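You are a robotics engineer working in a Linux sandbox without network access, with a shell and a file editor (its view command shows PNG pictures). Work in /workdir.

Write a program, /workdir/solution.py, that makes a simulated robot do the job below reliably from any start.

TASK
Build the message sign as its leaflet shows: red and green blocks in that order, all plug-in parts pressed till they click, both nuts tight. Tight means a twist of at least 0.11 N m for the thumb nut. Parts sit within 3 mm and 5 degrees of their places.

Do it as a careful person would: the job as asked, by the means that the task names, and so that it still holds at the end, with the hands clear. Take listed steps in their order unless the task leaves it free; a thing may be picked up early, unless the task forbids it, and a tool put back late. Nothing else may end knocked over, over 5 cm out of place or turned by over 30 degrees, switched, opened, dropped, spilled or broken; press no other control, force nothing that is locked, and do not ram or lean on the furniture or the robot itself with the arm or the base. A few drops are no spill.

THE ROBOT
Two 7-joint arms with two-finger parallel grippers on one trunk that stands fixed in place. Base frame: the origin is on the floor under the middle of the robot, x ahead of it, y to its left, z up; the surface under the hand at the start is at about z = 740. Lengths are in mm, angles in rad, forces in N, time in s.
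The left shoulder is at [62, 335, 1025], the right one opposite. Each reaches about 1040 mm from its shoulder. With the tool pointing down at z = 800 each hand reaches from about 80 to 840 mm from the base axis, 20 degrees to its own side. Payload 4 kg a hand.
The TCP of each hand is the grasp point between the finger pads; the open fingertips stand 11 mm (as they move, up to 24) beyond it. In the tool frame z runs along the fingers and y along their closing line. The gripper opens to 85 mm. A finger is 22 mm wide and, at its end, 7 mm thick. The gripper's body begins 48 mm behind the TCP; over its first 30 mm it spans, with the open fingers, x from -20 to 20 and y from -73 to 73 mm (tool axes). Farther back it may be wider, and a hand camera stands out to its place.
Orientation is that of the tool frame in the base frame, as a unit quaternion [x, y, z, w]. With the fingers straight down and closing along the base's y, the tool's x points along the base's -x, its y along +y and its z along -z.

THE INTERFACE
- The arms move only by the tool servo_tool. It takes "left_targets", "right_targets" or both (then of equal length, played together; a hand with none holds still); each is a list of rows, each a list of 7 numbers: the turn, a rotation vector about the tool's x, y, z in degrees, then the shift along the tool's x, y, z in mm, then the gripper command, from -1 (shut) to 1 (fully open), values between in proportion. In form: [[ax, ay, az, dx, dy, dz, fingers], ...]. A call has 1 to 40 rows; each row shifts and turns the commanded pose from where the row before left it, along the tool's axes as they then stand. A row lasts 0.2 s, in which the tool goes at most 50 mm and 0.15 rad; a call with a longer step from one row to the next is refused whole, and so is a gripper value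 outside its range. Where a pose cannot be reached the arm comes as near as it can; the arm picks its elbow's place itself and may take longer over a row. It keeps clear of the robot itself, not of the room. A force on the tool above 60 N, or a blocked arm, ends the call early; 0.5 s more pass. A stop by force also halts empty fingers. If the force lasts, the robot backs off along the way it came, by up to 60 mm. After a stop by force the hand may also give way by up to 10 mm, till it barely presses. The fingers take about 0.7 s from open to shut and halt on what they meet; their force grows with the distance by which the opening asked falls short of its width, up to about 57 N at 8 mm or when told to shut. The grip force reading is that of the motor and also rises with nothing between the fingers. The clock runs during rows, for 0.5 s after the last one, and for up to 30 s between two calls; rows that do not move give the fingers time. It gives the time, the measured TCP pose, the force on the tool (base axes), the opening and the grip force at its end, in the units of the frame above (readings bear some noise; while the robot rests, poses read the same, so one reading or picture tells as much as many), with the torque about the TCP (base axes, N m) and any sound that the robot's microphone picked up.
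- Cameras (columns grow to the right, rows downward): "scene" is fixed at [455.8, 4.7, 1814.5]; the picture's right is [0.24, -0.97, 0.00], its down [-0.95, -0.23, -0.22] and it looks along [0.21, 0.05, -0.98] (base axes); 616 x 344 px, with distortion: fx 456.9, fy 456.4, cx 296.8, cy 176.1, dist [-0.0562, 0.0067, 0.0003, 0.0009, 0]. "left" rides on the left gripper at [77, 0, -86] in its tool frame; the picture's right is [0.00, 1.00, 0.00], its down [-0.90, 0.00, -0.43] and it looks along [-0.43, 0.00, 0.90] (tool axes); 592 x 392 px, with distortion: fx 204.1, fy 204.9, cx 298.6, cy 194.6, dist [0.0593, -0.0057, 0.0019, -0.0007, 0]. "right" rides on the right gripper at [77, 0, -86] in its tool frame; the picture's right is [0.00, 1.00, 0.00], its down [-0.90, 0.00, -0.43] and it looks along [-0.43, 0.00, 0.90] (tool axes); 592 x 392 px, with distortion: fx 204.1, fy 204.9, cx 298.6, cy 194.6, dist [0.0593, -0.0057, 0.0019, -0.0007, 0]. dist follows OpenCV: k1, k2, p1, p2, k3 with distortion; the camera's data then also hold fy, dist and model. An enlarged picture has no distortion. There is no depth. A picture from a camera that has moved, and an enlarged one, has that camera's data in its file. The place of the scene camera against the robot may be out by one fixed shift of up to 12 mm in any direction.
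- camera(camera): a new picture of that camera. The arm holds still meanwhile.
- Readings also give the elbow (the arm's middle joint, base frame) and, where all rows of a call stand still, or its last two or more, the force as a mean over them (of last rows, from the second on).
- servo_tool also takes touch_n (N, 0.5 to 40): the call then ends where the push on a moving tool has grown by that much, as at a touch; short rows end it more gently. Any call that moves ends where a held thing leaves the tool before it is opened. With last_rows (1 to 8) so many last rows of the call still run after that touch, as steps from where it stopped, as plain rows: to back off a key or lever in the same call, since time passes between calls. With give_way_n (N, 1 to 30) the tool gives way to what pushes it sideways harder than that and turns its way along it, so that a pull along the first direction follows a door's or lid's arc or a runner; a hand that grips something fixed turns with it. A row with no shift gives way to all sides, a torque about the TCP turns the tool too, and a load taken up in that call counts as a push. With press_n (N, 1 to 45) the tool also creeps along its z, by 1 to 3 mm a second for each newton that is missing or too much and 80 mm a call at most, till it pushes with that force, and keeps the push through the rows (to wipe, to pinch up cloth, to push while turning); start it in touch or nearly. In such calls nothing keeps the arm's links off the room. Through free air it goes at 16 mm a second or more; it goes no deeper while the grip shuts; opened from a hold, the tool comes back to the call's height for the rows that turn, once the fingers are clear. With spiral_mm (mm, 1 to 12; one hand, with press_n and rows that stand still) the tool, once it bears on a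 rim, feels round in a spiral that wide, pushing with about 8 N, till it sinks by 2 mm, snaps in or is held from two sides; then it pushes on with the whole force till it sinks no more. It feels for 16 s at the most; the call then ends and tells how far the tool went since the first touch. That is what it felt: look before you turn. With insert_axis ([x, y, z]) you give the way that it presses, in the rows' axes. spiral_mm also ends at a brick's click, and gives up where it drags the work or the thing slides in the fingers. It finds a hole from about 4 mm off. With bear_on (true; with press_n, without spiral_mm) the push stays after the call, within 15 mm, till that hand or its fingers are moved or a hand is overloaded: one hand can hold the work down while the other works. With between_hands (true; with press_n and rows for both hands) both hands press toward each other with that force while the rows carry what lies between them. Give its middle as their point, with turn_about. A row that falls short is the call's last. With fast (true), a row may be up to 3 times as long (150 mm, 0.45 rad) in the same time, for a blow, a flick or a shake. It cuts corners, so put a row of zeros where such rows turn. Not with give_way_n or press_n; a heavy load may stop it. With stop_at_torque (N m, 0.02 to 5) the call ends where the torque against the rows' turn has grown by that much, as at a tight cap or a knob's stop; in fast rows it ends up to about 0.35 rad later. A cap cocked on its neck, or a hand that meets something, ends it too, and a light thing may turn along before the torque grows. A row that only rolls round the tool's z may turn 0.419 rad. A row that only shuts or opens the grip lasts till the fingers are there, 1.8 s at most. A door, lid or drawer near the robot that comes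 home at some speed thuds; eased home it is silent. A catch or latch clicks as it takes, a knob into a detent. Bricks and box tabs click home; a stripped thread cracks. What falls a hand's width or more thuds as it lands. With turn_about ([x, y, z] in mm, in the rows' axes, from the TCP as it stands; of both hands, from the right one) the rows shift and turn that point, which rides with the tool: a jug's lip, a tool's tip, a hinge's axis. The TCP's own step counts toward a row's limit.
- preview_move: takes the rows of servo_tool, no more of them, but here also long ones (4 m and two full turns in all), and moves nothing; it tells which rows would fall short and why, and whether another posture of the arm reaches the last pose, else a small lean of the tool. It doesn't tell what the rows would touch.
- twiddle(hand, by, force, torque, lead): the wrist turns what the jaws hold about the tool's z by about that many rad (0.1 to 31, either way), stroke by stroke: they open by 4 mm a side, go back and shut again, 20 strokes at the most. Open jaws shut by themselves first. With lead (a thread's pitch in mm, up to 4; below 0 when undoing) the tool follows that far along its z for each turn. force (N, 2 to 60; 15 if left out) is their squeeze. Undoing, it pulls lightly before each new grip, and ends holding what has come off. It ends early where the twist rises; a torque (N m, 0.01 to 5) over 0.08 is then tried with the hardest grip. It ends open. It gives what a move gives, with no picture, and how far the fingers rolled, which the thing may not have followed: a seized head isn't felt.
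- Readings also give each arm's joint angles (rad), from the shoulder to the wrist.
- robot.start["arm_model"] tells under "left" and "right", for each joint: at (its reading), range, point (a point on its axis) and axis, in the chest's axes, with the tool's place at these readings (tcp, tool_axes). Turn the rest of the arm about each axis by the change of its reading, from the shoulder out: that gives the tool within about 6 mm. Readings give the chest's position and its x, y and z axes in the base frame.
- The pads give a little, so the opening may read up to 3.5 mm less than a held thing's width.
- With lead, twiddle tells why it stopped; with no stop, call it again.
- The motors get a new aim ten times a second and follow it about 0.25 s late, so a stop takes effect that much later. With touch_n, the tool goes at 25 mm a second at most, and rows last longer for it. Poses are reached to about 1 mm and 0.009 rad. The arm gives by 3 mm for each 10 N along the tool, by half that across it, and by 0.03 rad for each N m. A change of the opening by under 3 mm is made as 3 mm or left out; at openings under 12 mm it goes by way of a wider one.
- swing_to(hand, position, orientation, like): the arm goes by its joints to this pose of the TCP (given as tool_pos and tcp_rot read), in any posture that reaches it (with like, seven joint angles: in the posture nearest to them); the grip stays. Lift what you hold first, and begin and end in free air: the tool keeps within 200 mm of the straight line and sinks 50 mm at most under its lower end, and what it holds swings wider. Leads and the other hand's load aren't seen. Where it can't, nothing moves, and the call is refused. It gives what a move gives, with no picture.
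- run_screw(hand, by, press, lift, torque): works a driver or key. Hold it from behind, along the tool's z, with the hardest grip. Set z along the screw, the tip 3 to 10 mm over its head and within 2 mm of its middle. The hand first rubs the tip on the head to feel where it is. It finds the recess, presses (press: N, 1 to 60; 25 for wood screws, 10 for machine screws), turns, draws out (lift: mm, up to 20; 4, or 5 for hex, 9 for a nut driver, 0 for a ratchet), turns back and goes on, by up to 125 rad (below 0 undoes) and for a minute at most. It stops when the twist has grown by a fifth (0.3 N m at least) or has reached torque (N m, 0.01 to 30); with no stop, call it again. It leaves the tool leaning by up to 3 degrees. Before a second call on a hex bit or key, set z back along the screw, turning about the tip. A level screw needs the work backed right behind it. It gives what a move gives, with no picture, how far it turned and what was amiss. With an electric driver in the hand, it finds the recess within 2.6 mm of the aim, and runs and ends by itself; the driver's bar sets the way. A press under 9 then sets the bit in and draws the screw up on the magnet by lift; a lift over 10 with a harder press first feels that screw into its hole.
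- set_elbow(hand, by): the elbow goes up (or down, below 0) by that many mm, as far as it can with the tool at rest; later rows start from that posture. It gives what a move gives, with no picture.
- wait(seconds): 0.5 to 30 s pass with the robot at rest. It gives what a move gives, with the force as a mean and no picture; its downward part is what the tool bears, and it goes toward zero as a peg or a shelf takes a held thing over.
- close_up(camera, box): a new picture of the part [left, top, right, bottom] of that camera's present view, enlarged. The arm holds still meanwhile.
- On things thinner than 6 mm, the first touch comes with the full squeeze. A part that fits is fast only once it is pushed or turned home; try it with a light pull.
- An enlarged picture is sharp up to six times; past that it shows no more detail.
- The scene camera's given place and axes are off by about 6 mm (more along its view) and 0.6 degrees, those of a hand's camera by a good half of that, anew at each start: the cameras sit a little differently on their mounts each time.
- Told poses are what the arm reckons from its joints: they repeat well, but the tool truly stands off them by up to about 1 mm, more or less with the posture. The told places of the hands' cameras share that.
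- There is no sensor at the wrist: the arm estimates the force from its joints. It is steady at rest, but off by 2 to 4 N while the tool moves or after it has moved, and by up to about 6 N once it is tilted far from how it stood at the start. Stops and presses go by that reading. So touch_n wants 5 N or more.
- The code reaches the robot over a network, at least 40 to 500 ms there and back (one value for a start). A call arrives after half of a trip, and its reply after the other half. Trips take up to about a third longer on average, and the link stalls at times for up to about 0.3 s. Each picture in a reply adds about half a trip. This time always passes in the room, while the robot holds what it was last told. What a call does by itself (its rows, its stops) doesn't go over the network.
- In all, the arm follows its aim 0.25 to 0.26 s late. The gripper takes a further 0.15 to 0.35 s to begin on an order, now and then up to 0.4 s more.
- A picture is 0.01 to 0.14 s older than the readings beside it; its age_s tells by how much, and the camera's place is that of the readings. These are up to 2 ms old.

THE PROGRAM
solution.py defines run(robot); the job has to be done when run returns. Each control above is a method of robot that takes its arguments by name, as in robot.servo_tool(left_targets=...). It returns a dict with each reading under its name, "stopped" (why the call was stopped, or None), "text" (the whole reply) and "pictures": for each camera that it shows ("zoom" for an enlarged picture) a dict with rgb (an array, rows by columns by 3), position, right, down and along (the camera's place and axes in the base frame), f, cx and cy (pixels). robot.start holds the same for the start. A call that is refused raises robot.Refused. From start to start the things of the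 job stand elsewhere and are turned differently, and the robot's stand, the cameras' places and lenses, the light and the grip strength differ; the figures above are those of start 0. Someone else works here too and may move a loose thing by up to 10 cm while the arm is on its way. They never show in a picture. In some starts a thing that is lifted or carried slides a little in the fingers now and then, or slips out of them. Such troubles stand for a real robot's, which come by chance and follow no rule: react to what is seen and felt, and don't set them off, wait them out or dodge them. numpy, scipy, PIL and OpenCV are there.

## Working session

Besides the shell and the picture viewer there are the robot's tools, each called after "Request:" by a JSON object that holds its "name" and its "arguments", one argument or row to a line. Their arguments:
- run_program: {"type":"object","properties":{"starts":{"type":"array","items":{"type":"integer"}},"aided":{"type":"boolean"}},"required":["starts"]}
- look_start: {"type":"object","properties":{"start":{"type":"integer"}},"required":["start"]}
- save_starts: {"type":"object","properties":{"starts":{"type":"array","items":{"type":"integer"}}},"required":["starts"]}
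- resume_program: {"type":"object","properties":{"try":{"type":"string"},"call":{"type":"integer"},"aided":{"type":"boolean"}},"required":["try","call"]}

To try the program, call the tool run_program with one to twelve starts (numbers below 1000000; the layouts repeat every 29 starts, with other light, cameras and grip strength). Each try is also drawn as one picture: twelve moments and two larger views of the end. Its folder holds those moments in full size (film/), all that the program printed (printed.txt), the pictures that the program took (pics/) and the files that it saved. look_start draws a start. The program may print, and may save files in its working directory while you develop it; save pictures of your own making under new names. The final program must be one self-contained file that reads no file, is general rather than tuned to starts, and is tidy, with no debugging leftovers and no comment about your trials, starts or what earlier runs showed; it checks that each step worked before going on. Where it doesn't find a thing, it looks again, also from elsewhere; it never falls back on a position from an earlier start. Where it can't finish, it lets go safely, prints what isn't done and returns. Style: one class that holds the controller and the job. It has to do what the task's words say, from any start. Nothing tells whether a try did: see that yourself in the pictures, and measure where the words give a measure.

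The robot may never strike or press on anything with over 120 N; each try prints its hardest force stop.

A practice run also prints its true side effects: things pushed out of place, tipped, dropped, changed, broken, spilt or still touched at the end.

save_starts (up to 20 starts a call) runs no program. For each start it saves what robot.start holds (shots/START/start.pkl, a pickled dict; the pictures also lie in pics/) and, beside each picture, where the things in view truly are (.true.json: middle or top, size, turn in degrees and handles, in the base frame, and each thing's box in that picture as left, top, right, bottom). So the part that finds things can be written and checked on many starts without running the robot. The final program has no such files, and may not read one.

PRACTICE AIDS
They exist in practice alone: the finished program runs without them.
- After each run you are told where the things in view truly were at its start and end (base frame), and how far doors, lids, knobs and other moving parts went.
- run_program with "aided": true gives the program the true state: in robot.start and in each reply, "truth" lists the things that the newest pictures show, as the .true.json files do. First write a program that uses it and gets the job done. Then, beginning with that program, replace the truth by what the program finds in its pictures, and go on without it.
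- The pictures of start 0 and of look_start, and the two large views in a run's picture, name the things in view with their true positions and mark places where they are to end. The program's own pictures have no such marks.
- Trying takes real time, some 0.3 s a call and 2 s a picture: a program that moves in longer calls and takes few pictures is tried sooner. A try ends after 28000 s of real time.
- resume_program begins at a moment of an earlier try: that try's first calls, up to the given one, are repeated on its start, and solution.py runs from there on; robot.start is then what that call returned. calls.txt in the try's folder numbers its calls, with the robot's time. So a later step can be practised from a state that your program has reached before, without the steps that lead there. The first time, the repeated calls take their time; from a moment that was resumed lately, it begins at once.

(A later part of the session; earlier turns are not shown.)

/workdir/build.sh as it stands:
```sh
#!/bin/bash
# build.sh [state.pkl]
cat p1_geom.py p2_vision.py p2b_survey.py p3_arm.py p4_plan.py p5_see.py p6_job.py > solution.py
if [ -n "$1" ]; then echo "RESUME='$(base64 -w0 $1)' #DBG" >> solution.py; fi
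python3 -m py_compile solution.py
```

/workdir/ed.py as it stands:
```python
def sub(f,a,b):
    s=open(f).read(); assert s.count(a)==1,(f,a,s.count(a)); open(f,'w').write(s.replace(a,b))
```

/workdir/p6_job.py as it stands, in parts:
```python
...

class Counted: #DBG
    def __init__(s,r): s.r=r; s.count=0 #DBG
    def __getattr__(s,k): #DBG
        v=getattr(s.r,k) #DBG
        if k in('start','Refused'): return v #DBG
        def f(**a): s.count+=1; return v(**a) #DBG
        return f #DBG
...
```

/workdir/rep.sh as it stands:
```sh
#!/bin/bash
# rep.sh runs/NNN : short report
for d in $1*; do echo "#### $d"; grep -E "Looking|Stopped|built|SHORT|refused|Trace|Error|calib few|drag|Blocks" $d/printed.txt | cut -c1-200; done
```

Request:
{"name": "run_program", "arguments": {
  "starts": [10,21,22,28]
}}

```text
start 10: the program crashed; ended at 183 s after 84 calls; force stops 0; side effects: none; picture: runs/028_start10/film.png
truly, at the start (base frame, mm): sign back plate middle [740.0, -92.0, 764.0], turned -90.0 degrees; driver board middle [580.0, 126.0, 758.0], turned -101.0 degrees; sign surround middle [558.0, -307.0, 752.0], turned -96.0 degrees; sign window middle [828.0, 125.0, 755.0], turned -90.0 degrees; sign bezel middle [828.0, -265.0, 756.0], turned -90.0 degrees; green dot matrix block middle [731.0, 218.0, 747.0], turned -170.0 degrees; red dot matrix block middle [738.0, 134.0, 747.0], turned -44.0 degrees; red dot matrix block middle [734.0, -426.0, 747.0], turned 98.0 degrees; green dot matrix block middle [735.0, -316.0, 747.0], turned -72.0 degrees; red dot matrix block middle [755.0, 321.0, 747.0], turned 72.0 degrees; red dot matrix block middle [679.0, 314.0, 747.0], turned -73.0 degrees; controller card middle [725.0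, -528.0, 747.0], turned 85.0 degrees; buzzer middle [527.0, -91.0, 748.0], turned -47.0 degrees; thumb nut middle [542.0, -534.0, 747.0], turned -180.0 degrees; thumb nut middle [654.0, -231.0, 747.0], turned 113.0 degrees; parts rest middle [580.0, 126.0, 747.0], turned -101.0 degrees
truly, at the end (base frame, mm): sign back plate middle [681.0, -32.0, 764.0], turned -84.0 degrees; driver board middle [580.0, 126.0, 758.0], turned -101.0 degrees; sign surround middle [558.0, -307.0, 752.0], turned -96.0 degrees; sign window middle [828.0, 125.0, 755.0], turned -90.0 degrees; sign bezel middle [828.0, -265.0, 756.0], turned -90.0 degrees; green dot matrix block middle [731.0, 218.0, 747.0], turned -170.0 degrees; red dot matrix block middle [738.0, 134.0, 747.0], turned -44.0 degrees; red dot matrix block middle [734.0, -426.0, 747.0], turned 98.0 degrees; green dot matrix block middle [735.0, -316.0, 747.0], turned -72.0 degrees; red dot matrix block middle [755.0, 321.0, 747.0], turned 72.0 degrees; red dot matrix block middle [679.0, 314.0, 747.0], turned -73.0 degrees; controller card middle [725.0, -528.0, 747.0], turned 85.0 degrees; buzzer middle [527.0, -91.0, 748.0], turned -47.0 degrees; thumb nut middle [542.0, -534.0, 747.0], turned -180.0 degrees; thumb nut middle [654.0, -231.0, 747.0], turned 113.0 degrees; parts rest middle [580.0, 126.0, 747.0], turned -101.0 degrees
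, red, red, green, red, red
stock [('surround', 556, -311, 84), ('plate', 739, -96, 90), ('board', 579, 124, 78), ('rest', 579, 124, 78), ('bezel', 824, -268, 90), ('rest', 824, -268, 90), ('window', 832, 124, 90), ('rest', 832, 124, 90), ('red', 741, 138, 48), ('red', 758, 325, 72), ('red', 680, 318, 18), ('red', 732, -429, 6), ('green', 733, -318, 18), ('green', 734, 219, 12), ('card', 722, -531, 90), ('buzzer', 524, -94, 0), ('nut', 652, -234, 0), ('nut', 540, -536, 0)]
calib right 8 [  -4.8    -0.4     0.15   -0.58    0.47    0.38  734.17 -316.22   17.92] 1.12 0.42
calib left 8 [ -0.01  -1.38   6.82  -0.14  -0.09   0.06 679.25 314.49  16.81] 0.33 0.14
stock [('surround', 559, -304, 84), ('plate', 739, -91, 90), ('board', 579, 126, 78), ('rest', 579, 126, 78), ('bezel', 824, -264, 90), ('rest', 824, -264, 90), ('window', 826, 124, 90), ('rest', 826, 124, 90), ('red', 739, 135, 48), ('red', 732, -426, 6), ('red', 756, 322, 72), ('red', 680, 315, 18), ('green', 735, -315, 18), ('green', 732, 218, 12), ('card', 723, -527, 84), ('buzzer', 524, -90, 0), ('nut', 654, -230, 0), ('nut', 542, -534, 0)]
== step plate 0 t 132 call 62
  locate plate 0.71 0.98 [740.9 -92.  739.6] 90.43
  locate plate 0.74 0.85 [740.4 -92.9 739.9] 90.12
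pick plate right 5.6 0 [-0.1 -0.2  0.5] None
  taken 0.88 [-0.6   0.22  0.  ] [0.   0.   0.12]
  locate plate 0.75 0.98 [680.3 -33.1 739.7] 96.05
== step board 0 t 183 call 84
Traceback (most recent call last):
  File "solution.py", line 1399, in run
    Job(robot).run()
    ~~~~~~~~~~~~~~^^
  File "solution.py", line 1366, in run
    self.snapshot(left) #DBG
    ~~~~~~~~~~~~~^^^^^^
  File "solution.py", line 1386, in snapshot
    pickle.dump(({k:v for k,v in self.__dict__.items() if k not in('prepare','robot','now','things','plate','pulled','held')},[(t.kind,t.pose,self.pulled.get(t)) for t in self.things],self.plate.pose,left),open(f'state_{self.robot.count}.pkl','wb')) #DBG
    ~~~~~~~~~~~^^^^^^^^^^^^^^^^^^^^^^^^^^^^^^^^^^^^^^^^^^^^^^^^^^^^^^^^^^^^^^^^^^^^^^^^^^^^^^^^^^^^^^^^^^^^^^^^^^^^^^^^^^^^^^^^^^^^^^^^^^^^^^^^^^^^^^^^^^^^^^^^^^^^^^^^^^^^^^^^^^^^^^^^^^^^^^^^^^^^^^^^^^^^^^^^^^^^^^^^^^^^^^^^^^^^^^^^^^^^^^^^^^^^^^^^^^
_pickle.PicklingError: Can't pickle <class '<run_path>.Grasp'>: import of module '<run_path>' failed

start 21: the program crashed; ended at 189 s after 82 calls; force stops 0; side effects: none; picture: runs/028_start21/film.png
truly, at the start (base frame, mm): sign back plate middle [697.0, -49.0, 764.0], turned -90.0 degrees; driver board middle [575.0, 154.0, 758.0], turned -103.0 degrees; sign surround middle [587.0, -259.0, 752.0], turned -87.0 degrees; sign window middle [812.0, 150.0, 755.0], turned -91.0 degrees; sign bezel middle [824.0, -228.0, 756.0], turned -90.0 degrees; green dot matrix block middle [736.0, 348.0, 747.0], turned -126.0 degrees; red dot matrix block middle [730.0, 173.0, 747.0], turned -104.0 degrees; red dot matrix block middle [768.0, -465.0, 747.0], turned 83.0 degrees; green dot matrix block middle [692.0, -406.0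, 747.0], turned -72.0 degrees; red dot matrix block middle [634.0, 362.0, 747.0], turned -59.0 degrees; red dot matrix block middle [673.0, 246.0, 747.0], turned -11.0 degrees; controller card middle [582.0, -480.0, 747.0], turned 176.0 degrees; buzzer middle [606.0, -42.0, 748.0], turned -178.0 degrees; thumb nut middle [518.0, -178.0, 747.0], turned -34.0 degrees; thumb nut middle [673.0, -299.0, 747.0], turned 95.0 degrees; buzzer holder middle [740.0, -320.0, 745.0], turned -90.0 degrees
truly, at the end (base frame, mm): sign back plate middle [678.0, -49.0, 764.0], turned -90.0 degrees; driver board middle [575.0, 154.0, 758.0], turned -103.0 degrees; sign surround middle [587.0, -259.0, 752.0], turned -87.0 degrees; sign window middle [812.0, 150.0, 755.0], turned -91.0 degrees; sign bezel middle [824.0, -228.0, 756.0], turned -90.0 degrees; green dot matrix block middle [736.0, 348.0, 747.0], turned -126.0 degrees; red dot matrix block middle [730.0, 173.0, 747.0], turned -104.0 degrees; red dot matrix block middle [768.0, -465.0, 747.0], turned 83.0 degrees; green dot matrix block middle [692.0, -406.0, 747.0], turned -72.0 degrees; red dot matrix block middle [634.0, 362.0, 747.0], turned -59.0 degrees; red dot matrix block middle [673.0, 246.0, 747.0], turned -11.0 degrees; controller card middle [582.0, -480.0, 747.0], turned 176.0 degrees; buzzer middle [606.0, -42.0, 748.0], turned -178.0 degrees; thumb nut middle [518.0, -178.0, 747.0], turned -34.0 degrees; thumb nut middle [673.0, -299.0, 747.0], turned 95.0 degrees; parts rest middle [575.0, 154.0, 747.0], turned -103.0 degrees
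n, red, red, green, red, red
stock [('surround', 594, -258, 93), ('plate', 702, -46, 90), ('board', 576, 159, 76), ('rest', 576, 159, 76), ('bezel', 829, -231, 90), ('rest', 829, -231, 90), ('window', 816, 154, 90), ('rest', 816, 154, 90), ('red', 731, 181, 78), ('red', 776, -466, 84), ('red', 635, 369, 30), ('red', 674, 253, 78), ('green', 738, 356, 54), ('green', 698, -407, 18), ('card', 588, -480, 174), ('buzzer', 612, -42, 0), ('nut', 680, -300, 0), ('nut', 524, -178, 0)]
calib right 8 [   3.72    0.03    0.57   -0.05    0.51   -0.24  691.48 -405.38   18.05] 0.56 0.2
calib left 8 [ -1.11   3.32   2.43  -0.48   0.     0.06 634.84 362.31  30.71] 0.23 0.1
stock [('surround', 586, -258, 93), ('plate', 696, -48, 90), ('board', 574, 154, 76), ('rest', 574, 154, 76), ('bezel', 822, -226, 90), ('rest', 822, -226, 90), ('window', 812, 152, 90), ('rest', 812, 152, 90), ('red', 730, 173, 78), ('red', 769, -465, 84), ('red', 635, 361, 30), ('red', 673, 246, 78), ('green', 693, -406, 18), ('green', 736, 348, 54), ('card', 582, -480, 174), ('buzzer', 606, -42, 0), ('nut', 674, -298, 0), ('nut', 518, -178, 0)]
== step plate 0 t 137 call 62
  locate plate 0.76 0.97 [697.4 -48.8 739.5] 90.28
  locate plate 0.79 1.0 [696.7 -48.8 739.9] 90.25
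pick plate left 8.1 0 [-0.5 -0.2 -0.3] None
  taken 0.5 [ 0.    0.14 -0.  ] [0.   0.01 0.24]
  locate plate 0.77 0.98 [678.  -48.4 739.5] 89.83
== step board 0 t 188 call 82
Traceback (most recent call last):
  File "solution.py", line 1399, in run
    Job(robot).run()
    ~~~~~~~~~~~~~~^^
  File "solution.py", line 1366, in run
    self.snapshot(left) #DBG
    ~~~~~~~~~~~~~^^^^^^
  File "solution.py", line 1386, in snapshot
    pickle.dump(({k:v for k,v in self.__dict__.items() if k not in('prepare','robot','now','things','plate','pulled','held')},[(t.kind,t.pose,self.pulled.get(t)) for t in self.things],self.plate.pose,left),open(f'state_{self.robot.count}.pkl','wb')) #DBG
    ~~~~~~~~~~~^^^^^^^^^^^^^^^^^^^^^^^^^^^^^^^^^^^^^^^^^^^^^^^^^^^^^^^^^^^^^^^^^^^^^^^^^^^^^^^^^^^^^^^^^^^^^^^^^^^^^^^^^^^^^^^^^^^^^^^^^^^^^^^^^^^^^^^^^^^^^^^^^^^^^^^^^^^^^^^^^^^^^^^^^^^^^^^^^^^^^^^^^^^^^^^^^^^^^^^^^^^^^^^^^^^^^^^^^^^^^^^^^^^^^^^^^^
_pickle.PicklingError: Can't pickle <class '<run_path>.Grasp'>: import of module '<run_path>' failed

start 22: the program crashed; ended at 220 s after 104 calls; force stops 0; side effects: none; picture: runs/028_start22/film.png
truly, at the start (base frame, mm): sign back plate middle [727.0, -59.0, 764.0], turned -90.0 degrees; driver board middle [554.0, 102.0, 758.0], turned -91.0 degrees; sign surround middle [558.0, -263.0, 752.0], turned -88.0 degrees; sign window middle [870.0, 136.0, 755.0], turned -80.0 degrees; sign bezel middle [884.0, -253.0, 756.0], turned -86.0 degrees; green dot matrix block middle [737.0, 167.0, 747.0], turned 170.0 degrees; red dot matrix block middle [635.0, 178.0, 747.0], turned -100.0 degrees; red dot matrix block middle [644.0, -346.0, 747.0], turned 55.0 degrees; green dot matrix block middle [732.0, -282.0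, 747.0], turned 150.0 degrees; red dot matrix block middle [722.0, 225.0, 747.0], turned 4.0 degrees; red dot matrix block middle [654.0, 264.0, 747.0], turned 102.0 degrees; controller card middle [715.0, -518.0, 747.0], turned 71.0 degrees; buzzer middle [624.0, -475.0, 748.0], turned 31.0 degrees; thumb nut middle [739.0, -458.0, 747.0], turned 103.0 degrees; thumb nut middle [623.0, -154.0, 747.0], turned -163.0 degrees; parts rest middle [554.0, 102.0, 747.0], turned -91.0 degrees
truly, at the end (base frame, mm): sign back plate middle [667.0, -63.0, 764.0], turned -90.0 degrees; driver board middle [554.0, 102.0, 758.0], turned -91.0 degrees; sign surround middle [558.0, -263.0, 752.0], turned -88.0 degrees; sign window middle [870.0, 136.0, 755.0], turned -80.0 degrees; sign bezel middle [884.0, -253.0, 756.0], turned -86.0 degrees; green dot matrix block middle [737.0, 167.0, 747.0], turned 170.0 degrees; red dot matrix block middle [635.0, 178.0, 747.0], turned -100.0 degrees; red dot matrix block middle [644.0, -346.0, 747.0], turned 55.0 degrees; green dot matrix block middle [732.0, -282.0, 747.0], turned 150.0 degrees; red dot matrix block middle [722.0, 225.0, 747.0], turned 4.0 degrees; red dot matrix block middle [654.0, 264.0, 747.0], turned 102.0 degrees; controller card middle [715.0, -518.0, 747.0], turned 71.0 degrees; buzzer middle [624.0, -475.0, 748.0], turned 31.0 degrees; thumb nut middle [739.0, -458.0, 747.0], turned 103.0 degrees; thumb nut middle [661.0, -277.0, 747.0], turned 166.0 degrees; parts rest middle [554.0, 102.0, 747.0], turned -91.0 degrees
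69, 134, 101), ('rest', 869, 134, 101), ('red', 720, 221, 6), ('red', 634, 175, 78), ('red', 646, -344, 54), ('red', 653, 261, 12), ('green', 735, -280, 60), ('green', 736, 164, 78), ('card', 717, -515, 72), ('buzzer', 626, -472, 0), ('nut', 742, -456, 0), ('nut', 626, -152, 0)]
calib right 8 [  -1.12   -2.17   -2.65   -0.11    0.19    0.13  644.78 -346.37   54.85] 0.23 0.11
calib left 8 [  0.33  -0.45  -2.28   0.19   0.07  -0.3  633.84 176.83  79.79] 0.74 0.26
stock [('surround', 559, -264, 92), ('plate', 726, -61, 90), ('board', 554, 102, 90), ('rest', 554, 102, 90), ('bezel', 884, -251, 94), ('rest', 884, -251, 94), ('window', 869, 136, 101), ('rest', 869, 136, 101), ('red', 720, 224, 6), ('red', 633, 178, 78), ('red', 653, 263, 12), ('red', 645, -347, 54), ('green', 735, -282, 60), ('green', 736, 167, 78), ('card', 718, -518, 72), ('buzzer', 626, -474, 0), ('nut', 742, -458, 0), ('nut', 626, -154, 0)]
== step plate 0 t 136 call 62
  locate plate 0.77 0.97 [726.4 -61.  739.6] 89.63
  locate nut 0.88 0.67 [ 622.3 -156.2  739.9] -0.0
  locate nut 0.82 0.91 [ 624.5 -154.   740. ] -0.0
pick nut right 9.9 0 [ 0.8 -0.2 -0.3] None
  taken 0.89 [-1.16  0.11 -0.01] [-0.  0.  0.]
  locate plate 0.75 0.98 [727.9 -59.3 739.8] 89.56
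pick plate right 8.7 0 [ 0.   0.2 -0.4] None
  taken 0.71 [-1.66 -0.01 -0.  ] [ 0.    0.02 -0.12]
  locate plate 0.76 0.98 [667.5 -61.9 739.5] 90.1
== step board 0 t 219 call 104
Traceback (most recent call last):
  File "solution.py", line 1399, in run
    Job(robot).run()
    ~~~~~~~~~~~~~~^^
  File "solution.py", line 1366, in run
    self.snapshot(left) #DBG
    ~~~~~~~~~~~~~^^^^^^
  File "solution.py", line 1386, in snapshot
    pickle.dump(({k:v for k,v in self.__dict__.items() if k not in('prepare','robot','now','things','plate','pulled','held')},[(t.kind,t.pose,self.pulled.get(t)) for t in self.things],self.plate.pose,left),open(f'state_{self.robot.count}.pkl','wb')) #DBG
    ~~~~~~~~~~~^^^^^^^^^^^^^^^^^^^^^^^^^^^^^^^^^^^^^^^^^^^^^^^^^^^^^^^^^^^^^^^^^^^^^^^^^^^^^^^^^^^^^^^^^^^^^^^^^^^^^^^^^^^^^^^^^^^^^^^^^^^^^^^^^^^^^^^^^^^^^^^^^^^^^^^^^^^^^^^^^^^^^^^^^^^^^^^^^^^^^^^^^^^^^^^^^^^^^^^^^^^^^^^^^^^^^^^^^^^^^^^^^^^^^^^^^^
_pickle.PicklingError: Can't pickle <class '<run_path>.Grasp'>: import of module '<run_path>' failed

start 28: the program crashed; ended at 237 s after 103 calls; force stops 0; side effects: none; picture: runs/028_start28/film.png
truly, at the start (base frame, mm): sign back plate middle [739.0, 103.0, 764.0], turned -91.0 degrees; driver board middle [569.0, 243.0, 758.0], turned -99.0 degrees; sign surround middle [580.0, -115.0, 752.0], turned -90.0 degrees; sign window middle [836.0, 305.0, 755.0], turned -94.0 degrees; sign bezel middle [837.0, -138.0, 756.0], turned -92.0 degrees; green dot matrix block middle [740.0, 456.0, 747.0], turned -118.0 degrees; red dot matrix block middle [666.0, 227.0, 747.0], turned -85.0 degrees; red dot matrix block middle [709.0, -377.0, 747.0], turned -6.0 degrees; green dot matrix block middle [553.0, -330.0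, 747.0], turned 104.0 degrees; red dot matrix block middle [664.0, 400.0, 747.0], turned -99.0 degrees; red dot matrix block middle [748.0, 361.0, 747.0], turned -6.0 degrees; controller card middle [654.0, -141.0, 747.0], turned 123.0 degrees; buzzer middle [762.0, -271.0, 748.0], turned -58.0 degrees; thumb nut middle [675.0, -315.0, 747.0], turned 84.0 degrees; thumb nut middle [763.0, -352.0, 747.0], turned 114.0 degrees; parts rest middle [569.0, 243.0, 747.0], turned -99.0 degrees
truly, at the end (base frame, mm): sign back plate middle [668.0, 72.0, 764.0], turned -90.0 degrees; driver board middle [569.0, 243.0, 758.0], turned -99.0 degrees; sign surround middle [580.0, -115.0, 752.0], turned -90.0 degrees; sign window middle [836.0, 305.0, 755.0], turned -94.0 degrees; sign bezel middle [837.0, -138.0, 756.0], turned -92.0 degrees; green dot matrix block middle [740.0, 456.0, 747.0], turned -118.0 degrees; red dot matrix block middle [671.0, 312.0, 747.0], turned -90.0 degrees; red dot matrix block middle [709.0, -377.0, 747.0], turned -6.0 degrees; green dot matrix block middle [553.0, -330.0, 747.0], turned 104.0 degrees; red dot matrix block middle [664.0, 400.0, 747.0], turned -99.0 degrees; red dot matrix block middle [748.0, 361.0, 747.0], turned -6.0 degrees; controller card middle [654.0, -141.0, 747.0], turned 123.0 degrees; buzzer middle [762.0, -271.0, 748.0], turned -58.0 degrees; thumb nut middle [675.0, -315.0, 747.0], turned 84.0 degrees; thumb nut middle [763.0, -352.0, 747.0], turned 114.0 degrees; parts rest middle [569.0, 243.0, 747.0], turned -99.0 degrees
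'rest', 834, 302, 86), ('red', 709, -378, 84), ('red', 748, 359, 84), ('red', 663, 398, 78), ('red', 665, 225, 6), ('green', 740, 453, 60), ('green', 553, -332, 12), ('card', 654, -143, 126), ('buzzer', 762, -272, 0), ('nut', 762, -354, 0), ('nut', 676, -316, 0)]
calib right 8 [  -0.93    1.8    -0.93    0.06    0.04    0.21  552.78 -330.91   13.94] 0.29 0.1
calib left 8 [ -0.54  -2.65  -0.57  -0.1    0.17  -0.31 663.67 399.95  81.06] 0.23 0.11
stock [('surround', 582, -116, 90), ('plate', 739, 104, 88), ('board', 569, 244, 81), ('rest', 569, 244, 81), ('bezel', 834, -141, 88), ('rest', 834, -141, 88), ('window', 834, 304, 86), ('rest', 834, 304, 86), ('red', 747, 361, 84), ('red', 710, -378, 84), ('red', 663, 400, 78), ('red', 665, 228, 6), ('green', 740, 455, 60), ('green', 553, -331, 12), ('card', 655, -141, 126), ('buzzer', 762, -272, 0), ('nut', 676, -316, 0), ('nut', 762, -352, 0)]
== step plate 0 t 151 call 62
  locate plate 0.76 0.96 [738.  102.5 739.7] 88.87
  locate red 0.76 1.0 [665.8 227.2 740. ] 4.57
  label [1.03 0.28]
  locate red 0.86 1.0 [665.6 227.2 739.8] -85.44
pick red left 9.9 0 [ 0.3 -0.4 -0.1] None
  taken 1.0 [ 1.07  0.25 -0.34] [-0.12 -0.27 -0.05]
  locate plate 0.75 0.98 [737.6 102.5 739.9] 88.82
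pick plate left 8.6 0 [-0.  -0.5 -0.1] None
  taken 0.69 [ 0.41 -0.09 -0.  ] [-0.   -0.    0.04]
  locate plate 0.79 0.97 [667.9  72.5 739.6] 89.99
== step board 0 t 237 call 103
Traceback (most recent call last):
  File "solution.py", line 1399, in run
    Job(robot).run()
    ~~~~~~~~~~~~~~^^
  File "solution.py", line 1366, in run
    self.snapshot(left) #DBG
    ~~~~~~~~~~~~~^^^^^^
  File "solution.py", line 1386, in snapshot
    pickle.dump(({k:v for k,v in self.__dict__.items() if k not in('prepare','robot','now','things','plate','pulled','held')},[(t.kind,t.pose,self.pulled.get(t)) for t in self.things],self.plate.pose,left),open(f'state_{self.robot.count}.pkl','wb')) #DBG
    ~~~~~~~~~~~^^^^^^^^^^^^^^^^^^^^^^^^^^^^^^^^^^^^^^^^^^^^^^^^^^^^^^^^^^^^^^^^^^^^^^^^^^^^^^^^^^^^^^^^^^^^^^^^^^^^^^^^^^^^^^^^^^^^^^^^^^^^^^^^^^^^^^^^^^^^^^^^^^^^^^^^^^^^^^^^^^^^^^^^^^^^^^^^^^^^^^^^^^^^^^^^^^^^^^^^^^^^^^^^^^^^^^^^^^^^^^^^^^^^^^^^^^
_pickle.PicklingError: Can't pickle <class '<run_path>.Grasp'>: import of module '<run_path>' failed
```

```bash
cd /workdir && python3 - <<'EOF'
from ed import sub
sub('p6_job.py',"not in('prepare','robot',","not in('prepare','grasp','robot',")
sub('p6_job.py','class Counted: #DBG','''import builtins #DBG
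def print(*a,**k): #DBG
    with open('log.txt','a') as f: builtins.print(*a,**k,file=f) #DBG
    if str(a[0]).startswith(('Looking','Stopped','The sign','SHORT','refused')): builtins.print(*a,**k) #DBG
class Counted: #DBG''')
EOF
sed -i 's#printed.txt#log.txt#' rep.sh; ./build.sh
```

```text
(no output)
```

Request:
{"name": "run_program", "arguments": {
  "starts": [10,21,22,28]
}}

```text
start 10: the program ran to its end; ended at 930 s after 583 calls; force stops 0; side effects: none; picture: runs/029_start10/film.png
truly, at the start (base frame, mm): sign back plate middle [740.0, -92.0, 764.0], turned -90.0 degrees; driver board middle [580.0, 126.0, 758.0], turned -101.0 degrees; sign surround middle [558.0, -307.0, 752.0], turned -96.0 degrees; sign window middle [828.0, 125.0, 755.0], turned -90.0 degrees; sign bezel middle [828.0, -265.0, 756.0], turned -90.0 degrees; green dot matrix block middle [731.0, 218.0, 747.0], turned -170.0 degrees; red dot matrix block middle [738.0, 134.0, 747.0], turned -44.0 degrees; red dot matrix block middle [734.0, -426.0, 747.0], turned 98.0 degrees; green dot matrix block middle [735.0, -316.0, 747.0], turned -72.0 degrees; red dot matrix block middle [755.0, 321.0, 747.0], turned 72.0 degrees; red dot matrix block middle [679.0, 314.0, 747.0], turned -73.0 degrees; controller card middle [725.0, -528.0, 747.0], turned 85.0 degrees; buzzer middle [527.0, -91.0, 748.0], turned -47.0 degrees; thumb nut middle [542.0, -534.0, 747.0], turned -180.0 degrees; thumb nut middle [654.0, -231.0, 747.0], turned 113.0 degrees; parts rest middle [580.0, 126.0, 747.0], turned -101.0 degrees
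truly, at the end (base frame, mm): sign back plate middle [680.0, -34.0, 764.0], turned -84.0 degrees; driver board middle [680.0, -34.0, 756.0], turned -84.0 degrees; sign surround middle [680.0, -34.0, 760.0], turned -84.0 degrees; sign window middle [680.0, -34.0, 773.0], turned -84.0 degrees; sign bezel middle [828.0, -265.0, 756.0], turned -90.0 degrees; green dot matrix block middle [670.0, 62.0, 762.0], turned 96.0 degrees; red dot matrix block middle [674.0, 24.0, 762.0], turned -84.0 degrees; red dot matrix block middle [678.0, -15.0, 762.0], turned -84.0 degrees; green dot matrix block middle [682.0, -53.0, 762.0], turned 96.0 degrees; red dot matrix block middle [690.0, -131.0, 762.0], turned 96.0 degrees; red dot matrix block middle [686.0, -92.0, 762.0], turned -84.0 degrees; controller card middle [693.0, -165.0, 762.0], turned -84.0 degrees; buzzer middle [666.0, 97.0, 762.0], turned -87.0 degrees; thumb nut middle [542.0, -534.0, 747.0], turned -180.0 degrees; thumb nut middle [654.0, -231.0, 747.0], turned 113.0 degrees; power lead middle [669.0, -625.0, 743.0]
Looking again: the fingers missed the red block.
Looking again: there is no room to work.
Looking again: there is no room to work.
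Looking again: there is no room to work.
Looking again: there is no room to work.
Stopped: there is no room to work. Not done: bezel, thumb nut, thumb nut.

start 21: the program ran to its end; ended at 1625 s after 756 calls; force stops 0; side effects: none; picture: runs/029_start21/film.png
truly, at the start (base frame, mm): sign back plate middle [697.0, -49.0, 764.0], turned -90.0 degrees; driver board middle [575.0, 154.0, 758.0], turned -103.0 degrees; sign surround middle [587.0, -259.0, 752.0], turned -87.0 degrees; sign window middle [812.0, 150.0, 755.0], turned -91.0 degrees; sign bezel middle [824.0, -228.0, 756.0], turned -90.0 degrees; green dot matrix block middle [736.0, 348.0, 747.0], turned -126.0 degrees; red dot matrix block middle [730.0, 173.0, 747.0], turned -104.0 degrees; red dot matrix block middle [768.0, -465.0, 747.0], turned 83.0 degrees; green dot matrix block middle [692.0, -406.0, 747.0], turned -72.0 degrees; red dot matrix block middle [634.0, 362.0, 747.0], turned -59.0 degrees; red dot matrix block middle [673.0, 246.0, 747.0], turned -11.0 degrees; controller card middle [582.0, -480.0, 747.0], turned 176.0 degrees; buzzer middle [606.0, -42.0, 748.0], turned -178.0 degrees; thumb nut middle [518.0, -178.0, 747.0], turned -34.0 degrees; thumb nut middle [673.0, -299.0, 747.0], turned 95.0 degrees; buzzer holder middle [740.0, -320.0, 745.0], turned -90.0 degrees
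truly, at the end (base frame, mm): sign back plate middle [678.0, -49.0, 764.0], turned -90.0 degrees; driver board middle [677.0, -49.0, 756.0], turned -90.0 degrees; sign surround middle [678.0, -49.0, 760.0], turned -90.0 degrees; sign window middle [678.0, -49.0, 773.0], turned -90.0 degrees; sign bezel middle [678.0, -49.0, 777.0], turned -90.0 degrees; green dot matrix block middle [678.0, 48.0, 762.0], turned 90.0 degrees; red dot matrix block middle [678.0, 10.0, 762.0], turned 90.0 degrees; red dot matrix block middle [677.0, -107.0, 762.0], turned 90.0 degrees; green dot matrix block middle [677.0, -68.0, 762.0], turned 90.0 degrees; red dot matrix block middle [677.0, -146.0, 762.0], turned -90.0 degrees; red dot matrix block middle [678.0, -29.0, 762.0], turned 90.0 degrees; buzzer middle [678.0, 83.0, 762.0], turned 122.0 degrees; thumb nut middle [679.0, 109.0, 787.0], turned -22.0 degrees; thumb nut middle [677.0, -207.0, 787.0], turned 93.0 degrees; power lead middle [669.0, -575.0, 743.0]; power plug middle [764.0, -527.0, 747.0], turned -90.0 degrees
SHORT left  [1.58 0.21 4.2 ] 0.41791728875555856 38.54023184326388 []
Looking again: the fingers missed the red block.
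Looking again: the fingers missed the red block.
SHORT right  [ 1.67 -0.26  5.37] 0.49306157800251543 43.53816593150668 []
Looking again: the fingers missed the red block.
SHORT right  [ 1.6  -0.79  4.02] 0.5275739239969409 43.549849390706754 []
Looking again: the fingers missed the red block.
SHORT right  [ 1.83 -0.63  5.48] 0.4890897194890095 43.835687561559666 []
Looking again: the fingers missed the red block.
The sign is built.

start 22: the program ran to its end; ended at 2281 s after 1304 calls; force stops 0; side effects: none; picture: runs/029_start22/film.png
truly, at the start (base frame, mm): sign back plate middle [727.0, -59.0, 764.0], turned -90.0 degrees; driver board middle [554.0, 102.0, 758.0], turned -91.0 degrees; sign surround middle [558.0, -263.0, 752.0], turned -88.0 degrees; sign window middle [870.0, 136.0, 755.0], turned -80.0 degrees; sign bezel middle [884.0, -253.0, 756.0], turned -86.0 degrees; green dot matrix block middle [737.0, 167.0, 747.0], turned 170.0 degrees; red dot matrix block middle [635.0, 178.0, 747.0], turned -100.0 degrees; red dot matrix block middle [644.0, -346.0, 747.0], turned 55.0 degrees; green dot matrix block middle [732.0, -282.0, 747.0], turned 150.0 degrees; red dot matrix block middle [722.0, 225.0, 747.0], turned 4.0 degrees; red dot matrix block middle [654.0, 264.0, 747.0], turned 102.0 degrees; controller card middle [715.0, -518.0, 747.0], turned 71.0 degrees; buzzer middle [624.0, -475.0, 748.0], turned 31.0 degrees; thumb nut middle [739.0, -458.0, 747.0], turned 103.0 degrees; thumb nut middle [623.0, -154.0, 747.0], turned -163.0 degrees; parts rest middle [554.0, 102.0, 747.0], turned -91.0 degrees
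truly, at the end (base frame, mm): sign back plate middle [668.0, -48.0, 764.0], turned -96.0 degrees; driver board middle [668.0, -48.0, 756.0], turned -96.0 degrees; sign surround middle [668.0, -48.0, 760.0], turned -96.0 degrees; sign window middle [668.0, -48.0, 773.0], turned -96.0 degrees; sign bezel middle [667.0, -48.0, 777.0], turned -96.0 degrees; green dot matrix block middle [678.0, 49.0, 762.0], turned 84.0 degrees; red dot matrix block middle [662.0, -106.0, 762.0], turned -96.0 degrees; red dot matrix block middle [670.0, -28.0, 762.0], turned 84.0 degrees; green dot matrix block middle [666.0, -67.0, 762.0], turned -96.0 degrees; red dot matrix block middle [674.0, 10.0, 762.0], turned -96.0 degrees; red dot matrix block middle [658.0, -144.0, 762.0], turned -96.0 degrees; controller card middle [655.0, -179.0, 762.0], turned 84.0 degrees; buzzer middle [682.0, 84.0, 762.0], turned -34.0 degrees; thumb nut middle [651.0, -205.0, 787.0], turned 116.0 degrees; thumb nut middle [684.0, 109.0, 787.0], turned 121.0 degrees; power lead middle [669.0, -625.0, 743.0]
SHORT left  [ 2.11 -0.25  3.7 ] 0.4589275898748036 30.792215836690616 []
Looking again: the fingers missed the green block.
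Looking again: the red block does not go in.
Looking again: the red block does not go in.
SHORT right  [ 1.7  -0.05  3.9 ] 0.4416109257741306 53.830392877927125 []
Looking again: the fingers missed the green block.
Looking again: the red block does not go in.
Looking again: the red block does not go in.
Looking again: the red block does not go in.
Looking again: the thumb nut does not go in.
SHORT right  [ 1.39 -0.51  4.1 ] 0.2633757146421392 35.60467971037281 []
Looking again: the fingers missed the thumb nut.
The sign is built.

start 28: the program ran to its end; ended at 1657 s after 728 calls; force stops 0; side effects: none; picture: runs/029_start28/film.png
truly, at the start (base frame, mm): sign back plate middle [739.0, 103.0, 764.0], turned -91.0 degrees; driver board middle [569.0, 243.0, 758.0], turned -99.0 degrees; sign surround middle [580.0, -115.0, 752.0], turned -90.0 degrees; sign window middle [836.0, 305.0, 755.0], turned -94.0 degrees; sign bezel middle [837.0, -138.0, 756.0], turned -92.0 degrees; green dot matrix block middle [740.0, 456.0, 747.0], turned -118.0 degrees; red dot matrix block middle [666.0, 227.0, 747.0], turned -85.0 degrees; red dot matrix block middle [709.0, -377.0, 747.0], turned -6.0 degrees; green dot matrix block middle [553.0, -330.0, 747.0], turned 104.0 degrees; red dot matrix block middle [664.0, 400.0, 747.0], turned -99.0 degrees; red dot matrix block middle [748.0, 361.0, 747.0], turned -6.0 degrees; controller card middle [654.0, -141.0, 747.0], turned 123.0 degrees; buzzer middle [762.0, -271.0, 748.0], turned -58.0 degrees; thumb nut middle [675.0, -315.0, 747.0], turned 84.0 degrees; thumb nut middle [763.0, -352.0, 747.0], turned 114.0 degrees; parts rest middle [569.0, 243.0, 747.0], turned -99.0 degrees
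truly, at the end (base frame, mm): sign back plate middle [671.0, 72.0, 764.0], turned -90.0 degrees; driver board middle [671.0, 72.0, 756.0], turned -91.0 degrees; sign surround middle [671.0, 72.0, 760.0], turned -90.0 degrees; sign window middle [671.0, 72.0, 773.0], turned -90.0 degrees; sign bezel middle [671.0, 72.0, 777.0], turned -90.0 degrees; green dot matrix block middle [672.0, 169.0, 762.0], turned 89.0 degrees; red dot matrix block middle [671.0, 131.0, 762.0], turned -91.0 degrees; red dot matrix block middle [670.0, 14.0, 762.0], turned 89.0 degrees; green dot matrix block middle [671.0, 53.0, 762.0], turned 89.0 degrees; red dot matrix block middle [671.0, 92.0, 762.0], turned 89.0 degrees; red dot matrix block middle [670.0, -25.0, 762.0], turned -91.0 degrees; controller card middle [670.0, -59.0, 762.0], turned -91.0 degrees; buzzer middle [672.0, 204.0, 762.0], turned -119.0 degrees; thumb nut middle [672.0, 230.0, 787.0], turned 93.0 degrees; thumb nut middle [670.0, -86.0, 787.0], turned 106.0 degrees; power lead middle [669.0, -475.0, 743.0]
Looking again: the fingers missed the red block.
SHORT left stopped in row 2 (left hand): the held thing left the tool; the commanded pose is now the measured one [0.19 0.38 0.62] 0.3072878334133832 77.82547669814937 ['stopped in row 2 (left hand): the held thing left the tool; the commanded pose is now the measured one']
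Looking again: the surround slipped.
SHORT right  [ 1.32 -0.16  4.5 ] 0.3278046539171964 30.85454660389553 []
Looking again: the fingers missed the thumb nut.
The sign is built.
```

```bash
cd /workdir; for s in 10 21 22 28; do echo "#### $s"; grep -B7 -E "^Looking" runs/029_start$s/log.txt | grep -v "^stock" | cut -c1-200 | head -${N:-45}; done
```

```text
#### 10
  sign 1.0 [681.5  -33.36 739.97] 95.81 [0.16 0.11 0.26]
lower red left 1.31 [ 0.61 -0.14] True False
  press 20 False 20.2;  press 32 True 33.0;== step red 19 t 282 call 159
  locate red 0.79 1.0 [ 734.3 -426.3  740.1] 8.22
  label [1.06 0.26]
  locate red 0.85 1.0 [ 734.2 -426.3  740.2] -81.8
pick red right 9.5 0 [-0.1 -0.5 -0.1] None
Looking again: the fingers missed the red block.
--
lower window left 3.77 [0.34 0.61] False False
  CHECK window 0.62 [ 0.22 -0.39 -0.14] [-0.08 -0.1   0.03]
== step bezel 0 t 732 call 488
  locate rest 0.67 0.84 [755.9 124.4 739.5] 90.73
drag left True [-0.1 -0.3  0.2]
    None 10.1 [0.5, -0.5, -0.4]
  locate bezel 0.75 0.84 [ 827.5 -266.1  753.9] 89.58
Looking again: there is no room to work.
  locate bezel 0.74 0.84 [ 827.5 -265.9  753.8] 89.6
Looking again: there is no room to work.
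  locate bezel 0.76 0.84 [ 827.5 -266.   753.8] 89.58
Looking again: there is no room to work.
  locate bezel 0.77 0.84 [ 827.5 -266.3  753.8] 89.59
Looking again: there is no room to work.
#### 21
lower green left 0.85 [-0.3  -0.06] True False
  press 20 False 20.6;  press 32 True 32.9;== step red 58 t 263 call 132
  locate red 0.77 1.0 [730.2 173.3 740.1] 76.42
  label [1.03 0.31]
  locate red 0.85 1.0 [730.  173.5 740. ] -103.57
SHORT left  [1.58 0.21 4.2 ] 0.41791728875555856 38.54023184326388 []
pick red left 9.0 0 [-0.9  1.4 -4.1] None
Looking again: the fingers missed the red block.
--
  sign 0.99 [678.28 -48.2  739.88] 89.73 [0.15 0.12 0.26]
lower red left 1.06 [0.24 0.1 ] False False
  press 20 False 20.2;  press 32 False 32.1;  press 45 True 44.5;== step red 19 t 364 call 190
  locate red 0.77 1.0 [ 767.4 -465.1  739.9] 82.91
  label [0.27 0.97]
  locate red 0.84 1.0 [ 767.7 -464.8  739.8] 82.95
pick red right 8.0 0 [ 0.6 -0.8  0.6] None
Looking again: the fingers missed the red block.
--
lower green right 0.92 [ 0.25 -0.52] True False
  press 20 False 20.1;  press 32 False 32.6;  press 45 True 44.7;== step red -58 t 574 call 328
  locate red 0.8 1.0 [ 824.3 -453.6  740. ] 0.31
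  label [0.27 1.  ]
  locate red 0.86 1.0 [ 824.9 -453.5  739.6] 90.31
SHORT right  [ 1.67 -0.26  5.37] 0.49306157800251543 43.53816593150668 []
pick red right 8.8 15 [-1.4  0.2 -4.9] None
Looking again: the fingers missed the red block.
  locate red 0.79 1.0 [ 824.4 -453.7  740. ] 0.33
  label [0.26 1.01]
  locate red 0.87 1.0 [ 825.  -453.6  739.7] 90.31
SHORT right  [ 1.6  -0.79  4.02] 0.5275739239969409 43.549849390706754 []
pick red right 8.8 15 [-1.6  0.7 -4.4] None
Looking again: the fingers missed the red block.
  locate red 0.81 1.0 [ 824.4 -453.5  740.1] 0.31
  label [0.27 1.  ]
  locate red 0.85 1.0 [ 824.8 -453.3  739.7] 90.29
SHORT right  [ 1.83 -0.63  5.48] 0.4890897194890095 43.835687561559666 []
pick red right 8.8 15 [-2.2  0.8 -5.7] None
Looking again: the fingers missed the red block.
#### 22
  CHECK board 0.99 [-0.6  -0.22 -0.59] [0.62 0.01 0.04]
== step green 96 t 258 call 131
  locate green 0.74 1.0 [738.2 167.7 740.3] 79.64
  label [1.03 0.29]
  locate green 0.82 1.0 [736.8 165.6 740. ] 169.58
SHORT left  [ 2.11 -0.25  3.7 ] 0.4589275898748036 30.792215836690616 []
pick green left 6.9 0 [-2.   0.1 -3.6] None
Looking again: the fingers missed the green block.
--
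lower red right 5.1 [-0.06  0.1 ] True False
  held 1.0 [-0.04  0.06  0.02] [ 0.02  0.   -0.05] [1.0, 0.23, 0.6, 0.17]
  sign 0.99 [667.33 -46.86 739.98] 83.87 [0.11 0.07 0.25]
lower red right 8.99 [-0.14  0.32] True False
   settle [ 0.45  0.45 -0.2 ] [-0.19 -0.02 -0.04]
   settle [0.35 0.55 0.8 ] [-0.02 -0.03 -0.04]
lower red right 4.9 [ 0.45 -0.15] True False
Looking again: the red block does not go in.
--
  held 1.0 [-0.1   0.07 -0.05] [ 0.03  0.02 -0.  ] [1.0, 0.23, 0.61, 0.17]
  sign 0.97 [667.27 -46.35 739.98] 83.86 [0.11 0.07 0.25]
lower red right 8.24 [0.43 0.02] True False
   settle [0.27 0.59 1.1 ] [ 0.05 -0.07  0.07]
   settle [0.67 0.99 1.4 ] [0.06 0.1  0.07]
   settle [-0.23  0.79  1.1 ] [-0.02  0.02 -0.09]
lower red right 5.8 [0.57 0.19] True False
Looking again: the red block does not go in.
--
lower red right 0.94 [-0.19 -0.39] True False
  press 20 False 20.6;  press 32 True 30.3;== step green -19 t 674 call 420
  locate green 0.76 1.0 [ 733.1 -282.   739.9] 60.31
  label [1.   0.27]
  locate green 0.83 1.0 [ 733.2 -282.1  740. ] -29.68
SHORT right  [ 1.7  -0.05  3.9 ] 0.4416109257741306 53.830392877927125 []
pick green right 9.8 0 [-1.2 -0.8 -4.1] None
Looking again: the fingers missed the green block.
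--
lower red right 8.08 [ 0.15 -0.22] True False
lower red right 5.7 [ 0.2 -0. ] True False
  held 1.0 [-0.08  0.05 -0.03] [-0.01  0.1  -0.06] [1.0, 0.3, 0.6, 0.19]
  sign 1.0 [668.11 -46.82 739.97] 83.89 [0.09 0.17 0.25]
lower red right 8.79 [0.43 0.04] True False
   settle [0.02 0.64 0.39] [ 0.02 -0.02 -0.03]
lower red right 4.79 [0.72 0.14] True False
Looking again: the red block does not go in.
--
#### 28
   settle [0.85 0.06 0.55] [ 0.02  0.04 -0.08]
lower red left 1.15 [ 0.55 -0.24] True False
  press 20 False 20.4;  press 32 False 32.0;  press 45 True 43.5;== step red 19 t 361 call 183
  locate red 0.79 1.0 [747.3 361.  740.1] 83.77
  label [0.98 0.3 ]
  locate red 0.87 1.0 [747.4 360.8 740.2] -6.21
pick red left 9.6 0 [ 0.7  0.1 -0.5] None
Looking again: the fingers missed the red block.
--
lower card right 5.57 [0.48 0.18] True False
  press 20 False 20.4;  press 32 False 31.3;  press 45 True 44.1;== step surround 0 t 832 call 456
  locate surround 0.91 0.82 [ 580.2 -115.1  739.6] 89.96
  locate surround 0.92 0.76 [ 579.3 -114.5  739.7] 89.81
pick surround left 9.2 0 [ 0.1 -0.2 -0.2] None
  taken 1.0 [-0.04  0.4  -0.  ] [0.   0.04 0.15]
SHORT left stopped in row 2 (left hand): the held thing left the tool; the commanded pose is now the measured one [0.19 0.38 0.62] 0.3072878334133832 77.82547669814937 ['stopped in row 2 (left hand): 
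Looking again: the surround slipped.
--
  tw [672.2 230.7 808.7] [0.3, -1.1, 0.5] ['strokes: 3', 'stopped: the twist at the wrist rose to the torque asked for']
  CHECK nut 0.88 [ 0.23 -0.16 -0.87] [-0.   -0.11  0.  ]
== step nut -158 t 1363 call 658
  locate nut 0.83 0.77 [ 763.5 -352.3  739.9] 0.0
  locate nut 0.85 0.7 [ 763.3 -352.   739.9] 0.0
SHORT right  [ 1.32 -0.16  4.5 ] 0.3278046539171964 30.85454660389553 []
pick nut right 9.3 0 [-1.3  0.4 -4.4] None
Looking again: the fingers missed the thumb nut.
```

```bash
cd /workdir && grep -h "SHORT" runs/*/printed.txt | grep -v "\[\]$" | cut -c1-330 | sort | uniq | head -12; echo; sed -n '/== step red 58/,/== step green -19/p' runs/029_start22/log.txt | grep -v "^stock" | cut -c1-150 | head -90
```

```text
SHORT left None 11.682901257090464 0.3882839670780994
SHORT left None 18.70723189932567 0.25582397759959297
SHORT left None 5.153499262566085 0.2770307212019283
SHORT left None 5.406868349924373 0.4037717257057458
SHORT left stopped in row 2 (left hand): the held thing left the tool; the commanded pose is now the measured one 1.540029639553588 0.2477391147246573
SHORT left stopped in row 2 (left hand): the held thing left the tool; the commanded pose is now the measured one [0.19 0.38 0.62] 0.3072878334133832 77.82547669814937 ['stopped in row 2 (left hand): the held thing left the tool; the commanded pose is now the measured one']
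SHORT right  [  6.24  15.43 -10.71] 2.3198144917339913 54.91279526222263 ['stops so far: 1, the hardest at 60 N']
SHORT right  [ -8.73 -11.27   7.25] 1.8100507964794492 54.825456684247 ['stops so far: 1, the hardest at 60 N']
SHORT right  [ 1.84 -3.29  6.32] 1.1691686312214036 55.29729815732901 ['stops so far: 1, the hardest at 60 N']
SHORT right  [-10.23 -11.27   4.95] 2.0333450123632195 54.825456684247 ['stops so far: 1, the hardest at 60 N']
SHORT right None 4.320040867443748 0.16288240168726104
SHORT right None 5.0184543477797225 0.1514964941808407

  press 20 False 20.4;  press 32 True 31.9;== step red 58 t 350 call 188
  locate red 0.78 1.0 [722.6 223.2 739.8] 3.98
  label [0.37 1.01]
  locate red 0.84 1.0 [722.7 223.4 739.4] -176.04
pick red left 9.9 0 [ 0.3 -0.2 -0.3] None
  taken 1.0 [ 0.44  0.04 -0.31] [-0.   -0.37  0.37]
  held 1.0 [-0.16  0.08 -0.17] [ 0.02  0.05 -0.01] [1.0, 0.84, 0.63, 0.36]
  sign 1.0 [666.24 -48.88 739.92] 83.92 [0.14 0.11 0.26]
lower red left 0.91 [ 0.36 -0.12] True False
  press 20 False 20.8;  press 32 False 32.8;  press 45 True 43.1;== step red 19 t 384 call 215
  locate red 0.77 1.0 [ 644.5 -346.2  740. ] 54.82
  label [0.28 0.96]
  locate red 0.87 1.0 [ 644.7 -346.3  740. ] -125.2
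pick red right 9.6 0 [0.  0.2 0.5] None
  taken 1.0 [-0.76  0.36 -0.06] [0.11 0.03 0.04]
  held 1.0 [-0.04  0.05 -0.  ] [ 0.03  0.04 -0.03] [1.0, 0.3, 0.61, 0.2]
  sign 0.99 [666.75 -46.89 739.97] 83.9 [0.1  0.06 0.24]
lower red right 8.57 [0.17 0.36] True False
lower red right 5.2 [0.29 0.01] True False
  held 1.0 [-0.03  0.05  0.02] [ 0.04  0.04 -0.05] [1.0, 0.24, 0.6, 0.19]
  sign 0.97 [666.98 -46.66 739.94] 83.9 [0.11 0.07 0.25]
   settle [ 0.14 -0.66 -0.37] [ 0.01 -0.09  0.09]
lower red right 8.83 [0.24 0.14] True False
lower red right 5.1 [-0.06  0.1 ] True False
  held 1.0 [-0.04  0.06  0.02] [ 0.02  0.   -0.05] [1.0, 0.23, 0.6, 0.17]
  sign 0.99 [667.33 -46.86 739.98] 83.87 [0.11 0.07 0.25]
lower red right 8.99 [-0.14  0.32] True False
   settle [ 0.45  0.45 -0.2 ] [-0.19 -0.02 -0.04]
   settle [0.35 0.55 0.8 ] [-0.02 -0.03 -0.04]
lower red right 4.9 [ 0.45 -0.15] True False
Looking again: the red block does not go in.
  locate red 0.78 1.0 [ 648.1 -343.7  740. ] 54.38
  label [0.27 0.97]
  locate red 0.88 1.0 [ 648.1 -343.7  739.8] -125.6
pick red right 9.6 0 [-0.1 -0.2 -0.2] None
  taken 1.0 [-0.85  0.35 -0.13] [ 0.15  0.01 -0.07]
  held 1.0 [-0.09  0.06 -0.08] [ 0.05  0.06 -0.01] [1.0, 0.3, 0.61, 0.19]
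  sign 0.99 [667.24 -46.22 739.94] 83.87 [0.11 0.07 0.25]
lower red right 8.55 [-0.12  0.01] True False
lower red right 5.5 [0.31 0.16] True False
  held 1.0 [-0.09  0.09 -0.07] [ 0.07  0.03 -0.02] [1.0, 0.3, 0.61, 0.18]
  sign 0.97 [667.28 -46.48 739.97] 83.86 [0.11 0.07 0.25]
lower red right 9.12 [0.32 0.46] True False
   settle [ 0.5  -0.43  1.2 ] [ 0.05 -0.03 -0.02]
lower red right 4.7 [ 1.3  -0.33] True False
  held 1.0 [-0.1   0.07 -0.05] [ 0.03  0.02 -0.  ] [1.0, 0.23, 0.61, 0.17]
  sign 0.97 [667.27 -46.35 739.98] 83.86 [0.11 0.07 0.25]
lower red right 8.24 [0.43 0.02] True False
   settle [0.27 0.59 1.1 ] [ 0.05 -0.07  0.07]
   settle [0.67 0.99 1.4 ] [0.06 0.1  0.07]
   settle [-0.23  0.79  1.1 ] [-0.02  0.02 -0.09]
lower red right 5.8 [0.57 0.19] True False
Looking again: the red block does not go in.
  locate red 0.8 1.0 [ 651.4 -341.6  739.8] 54.45
  label [0.27 0.98]
  locate red 0.86 1.0 [ 651.  -341.8  739.8] -125.51
pick red right 9.6 0 [-0.  -0.1  0.3] None
  taken 1.0 [-0.47  0.35  0.07] [ 0.14  0.15 -0.02]
  held 1.0 [0.01 0.08 0.06] [ 0.06  0.02 -0.03] [1.0, 0.3, 0.59, 0.19]
  sign 0.97 [667.17 -46.53 739.99] 83.87 [0.11 0.06 0.25]
   settle [0.41 0.31 0.94] [ 0.07 -0.36  0.08]
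   settle [ 0.61 -0.19  0.34] [ 0.25 -0.21 -0.09]
   settle [ 0.21  0.21 -0.46] [-0.32 -0.1   0.24]
lower red right 0.94 [-0.19 -0.39] True False
  press 20 False 20.6;  press 32 True 30.3;== step green -19 t 674 call 420
```

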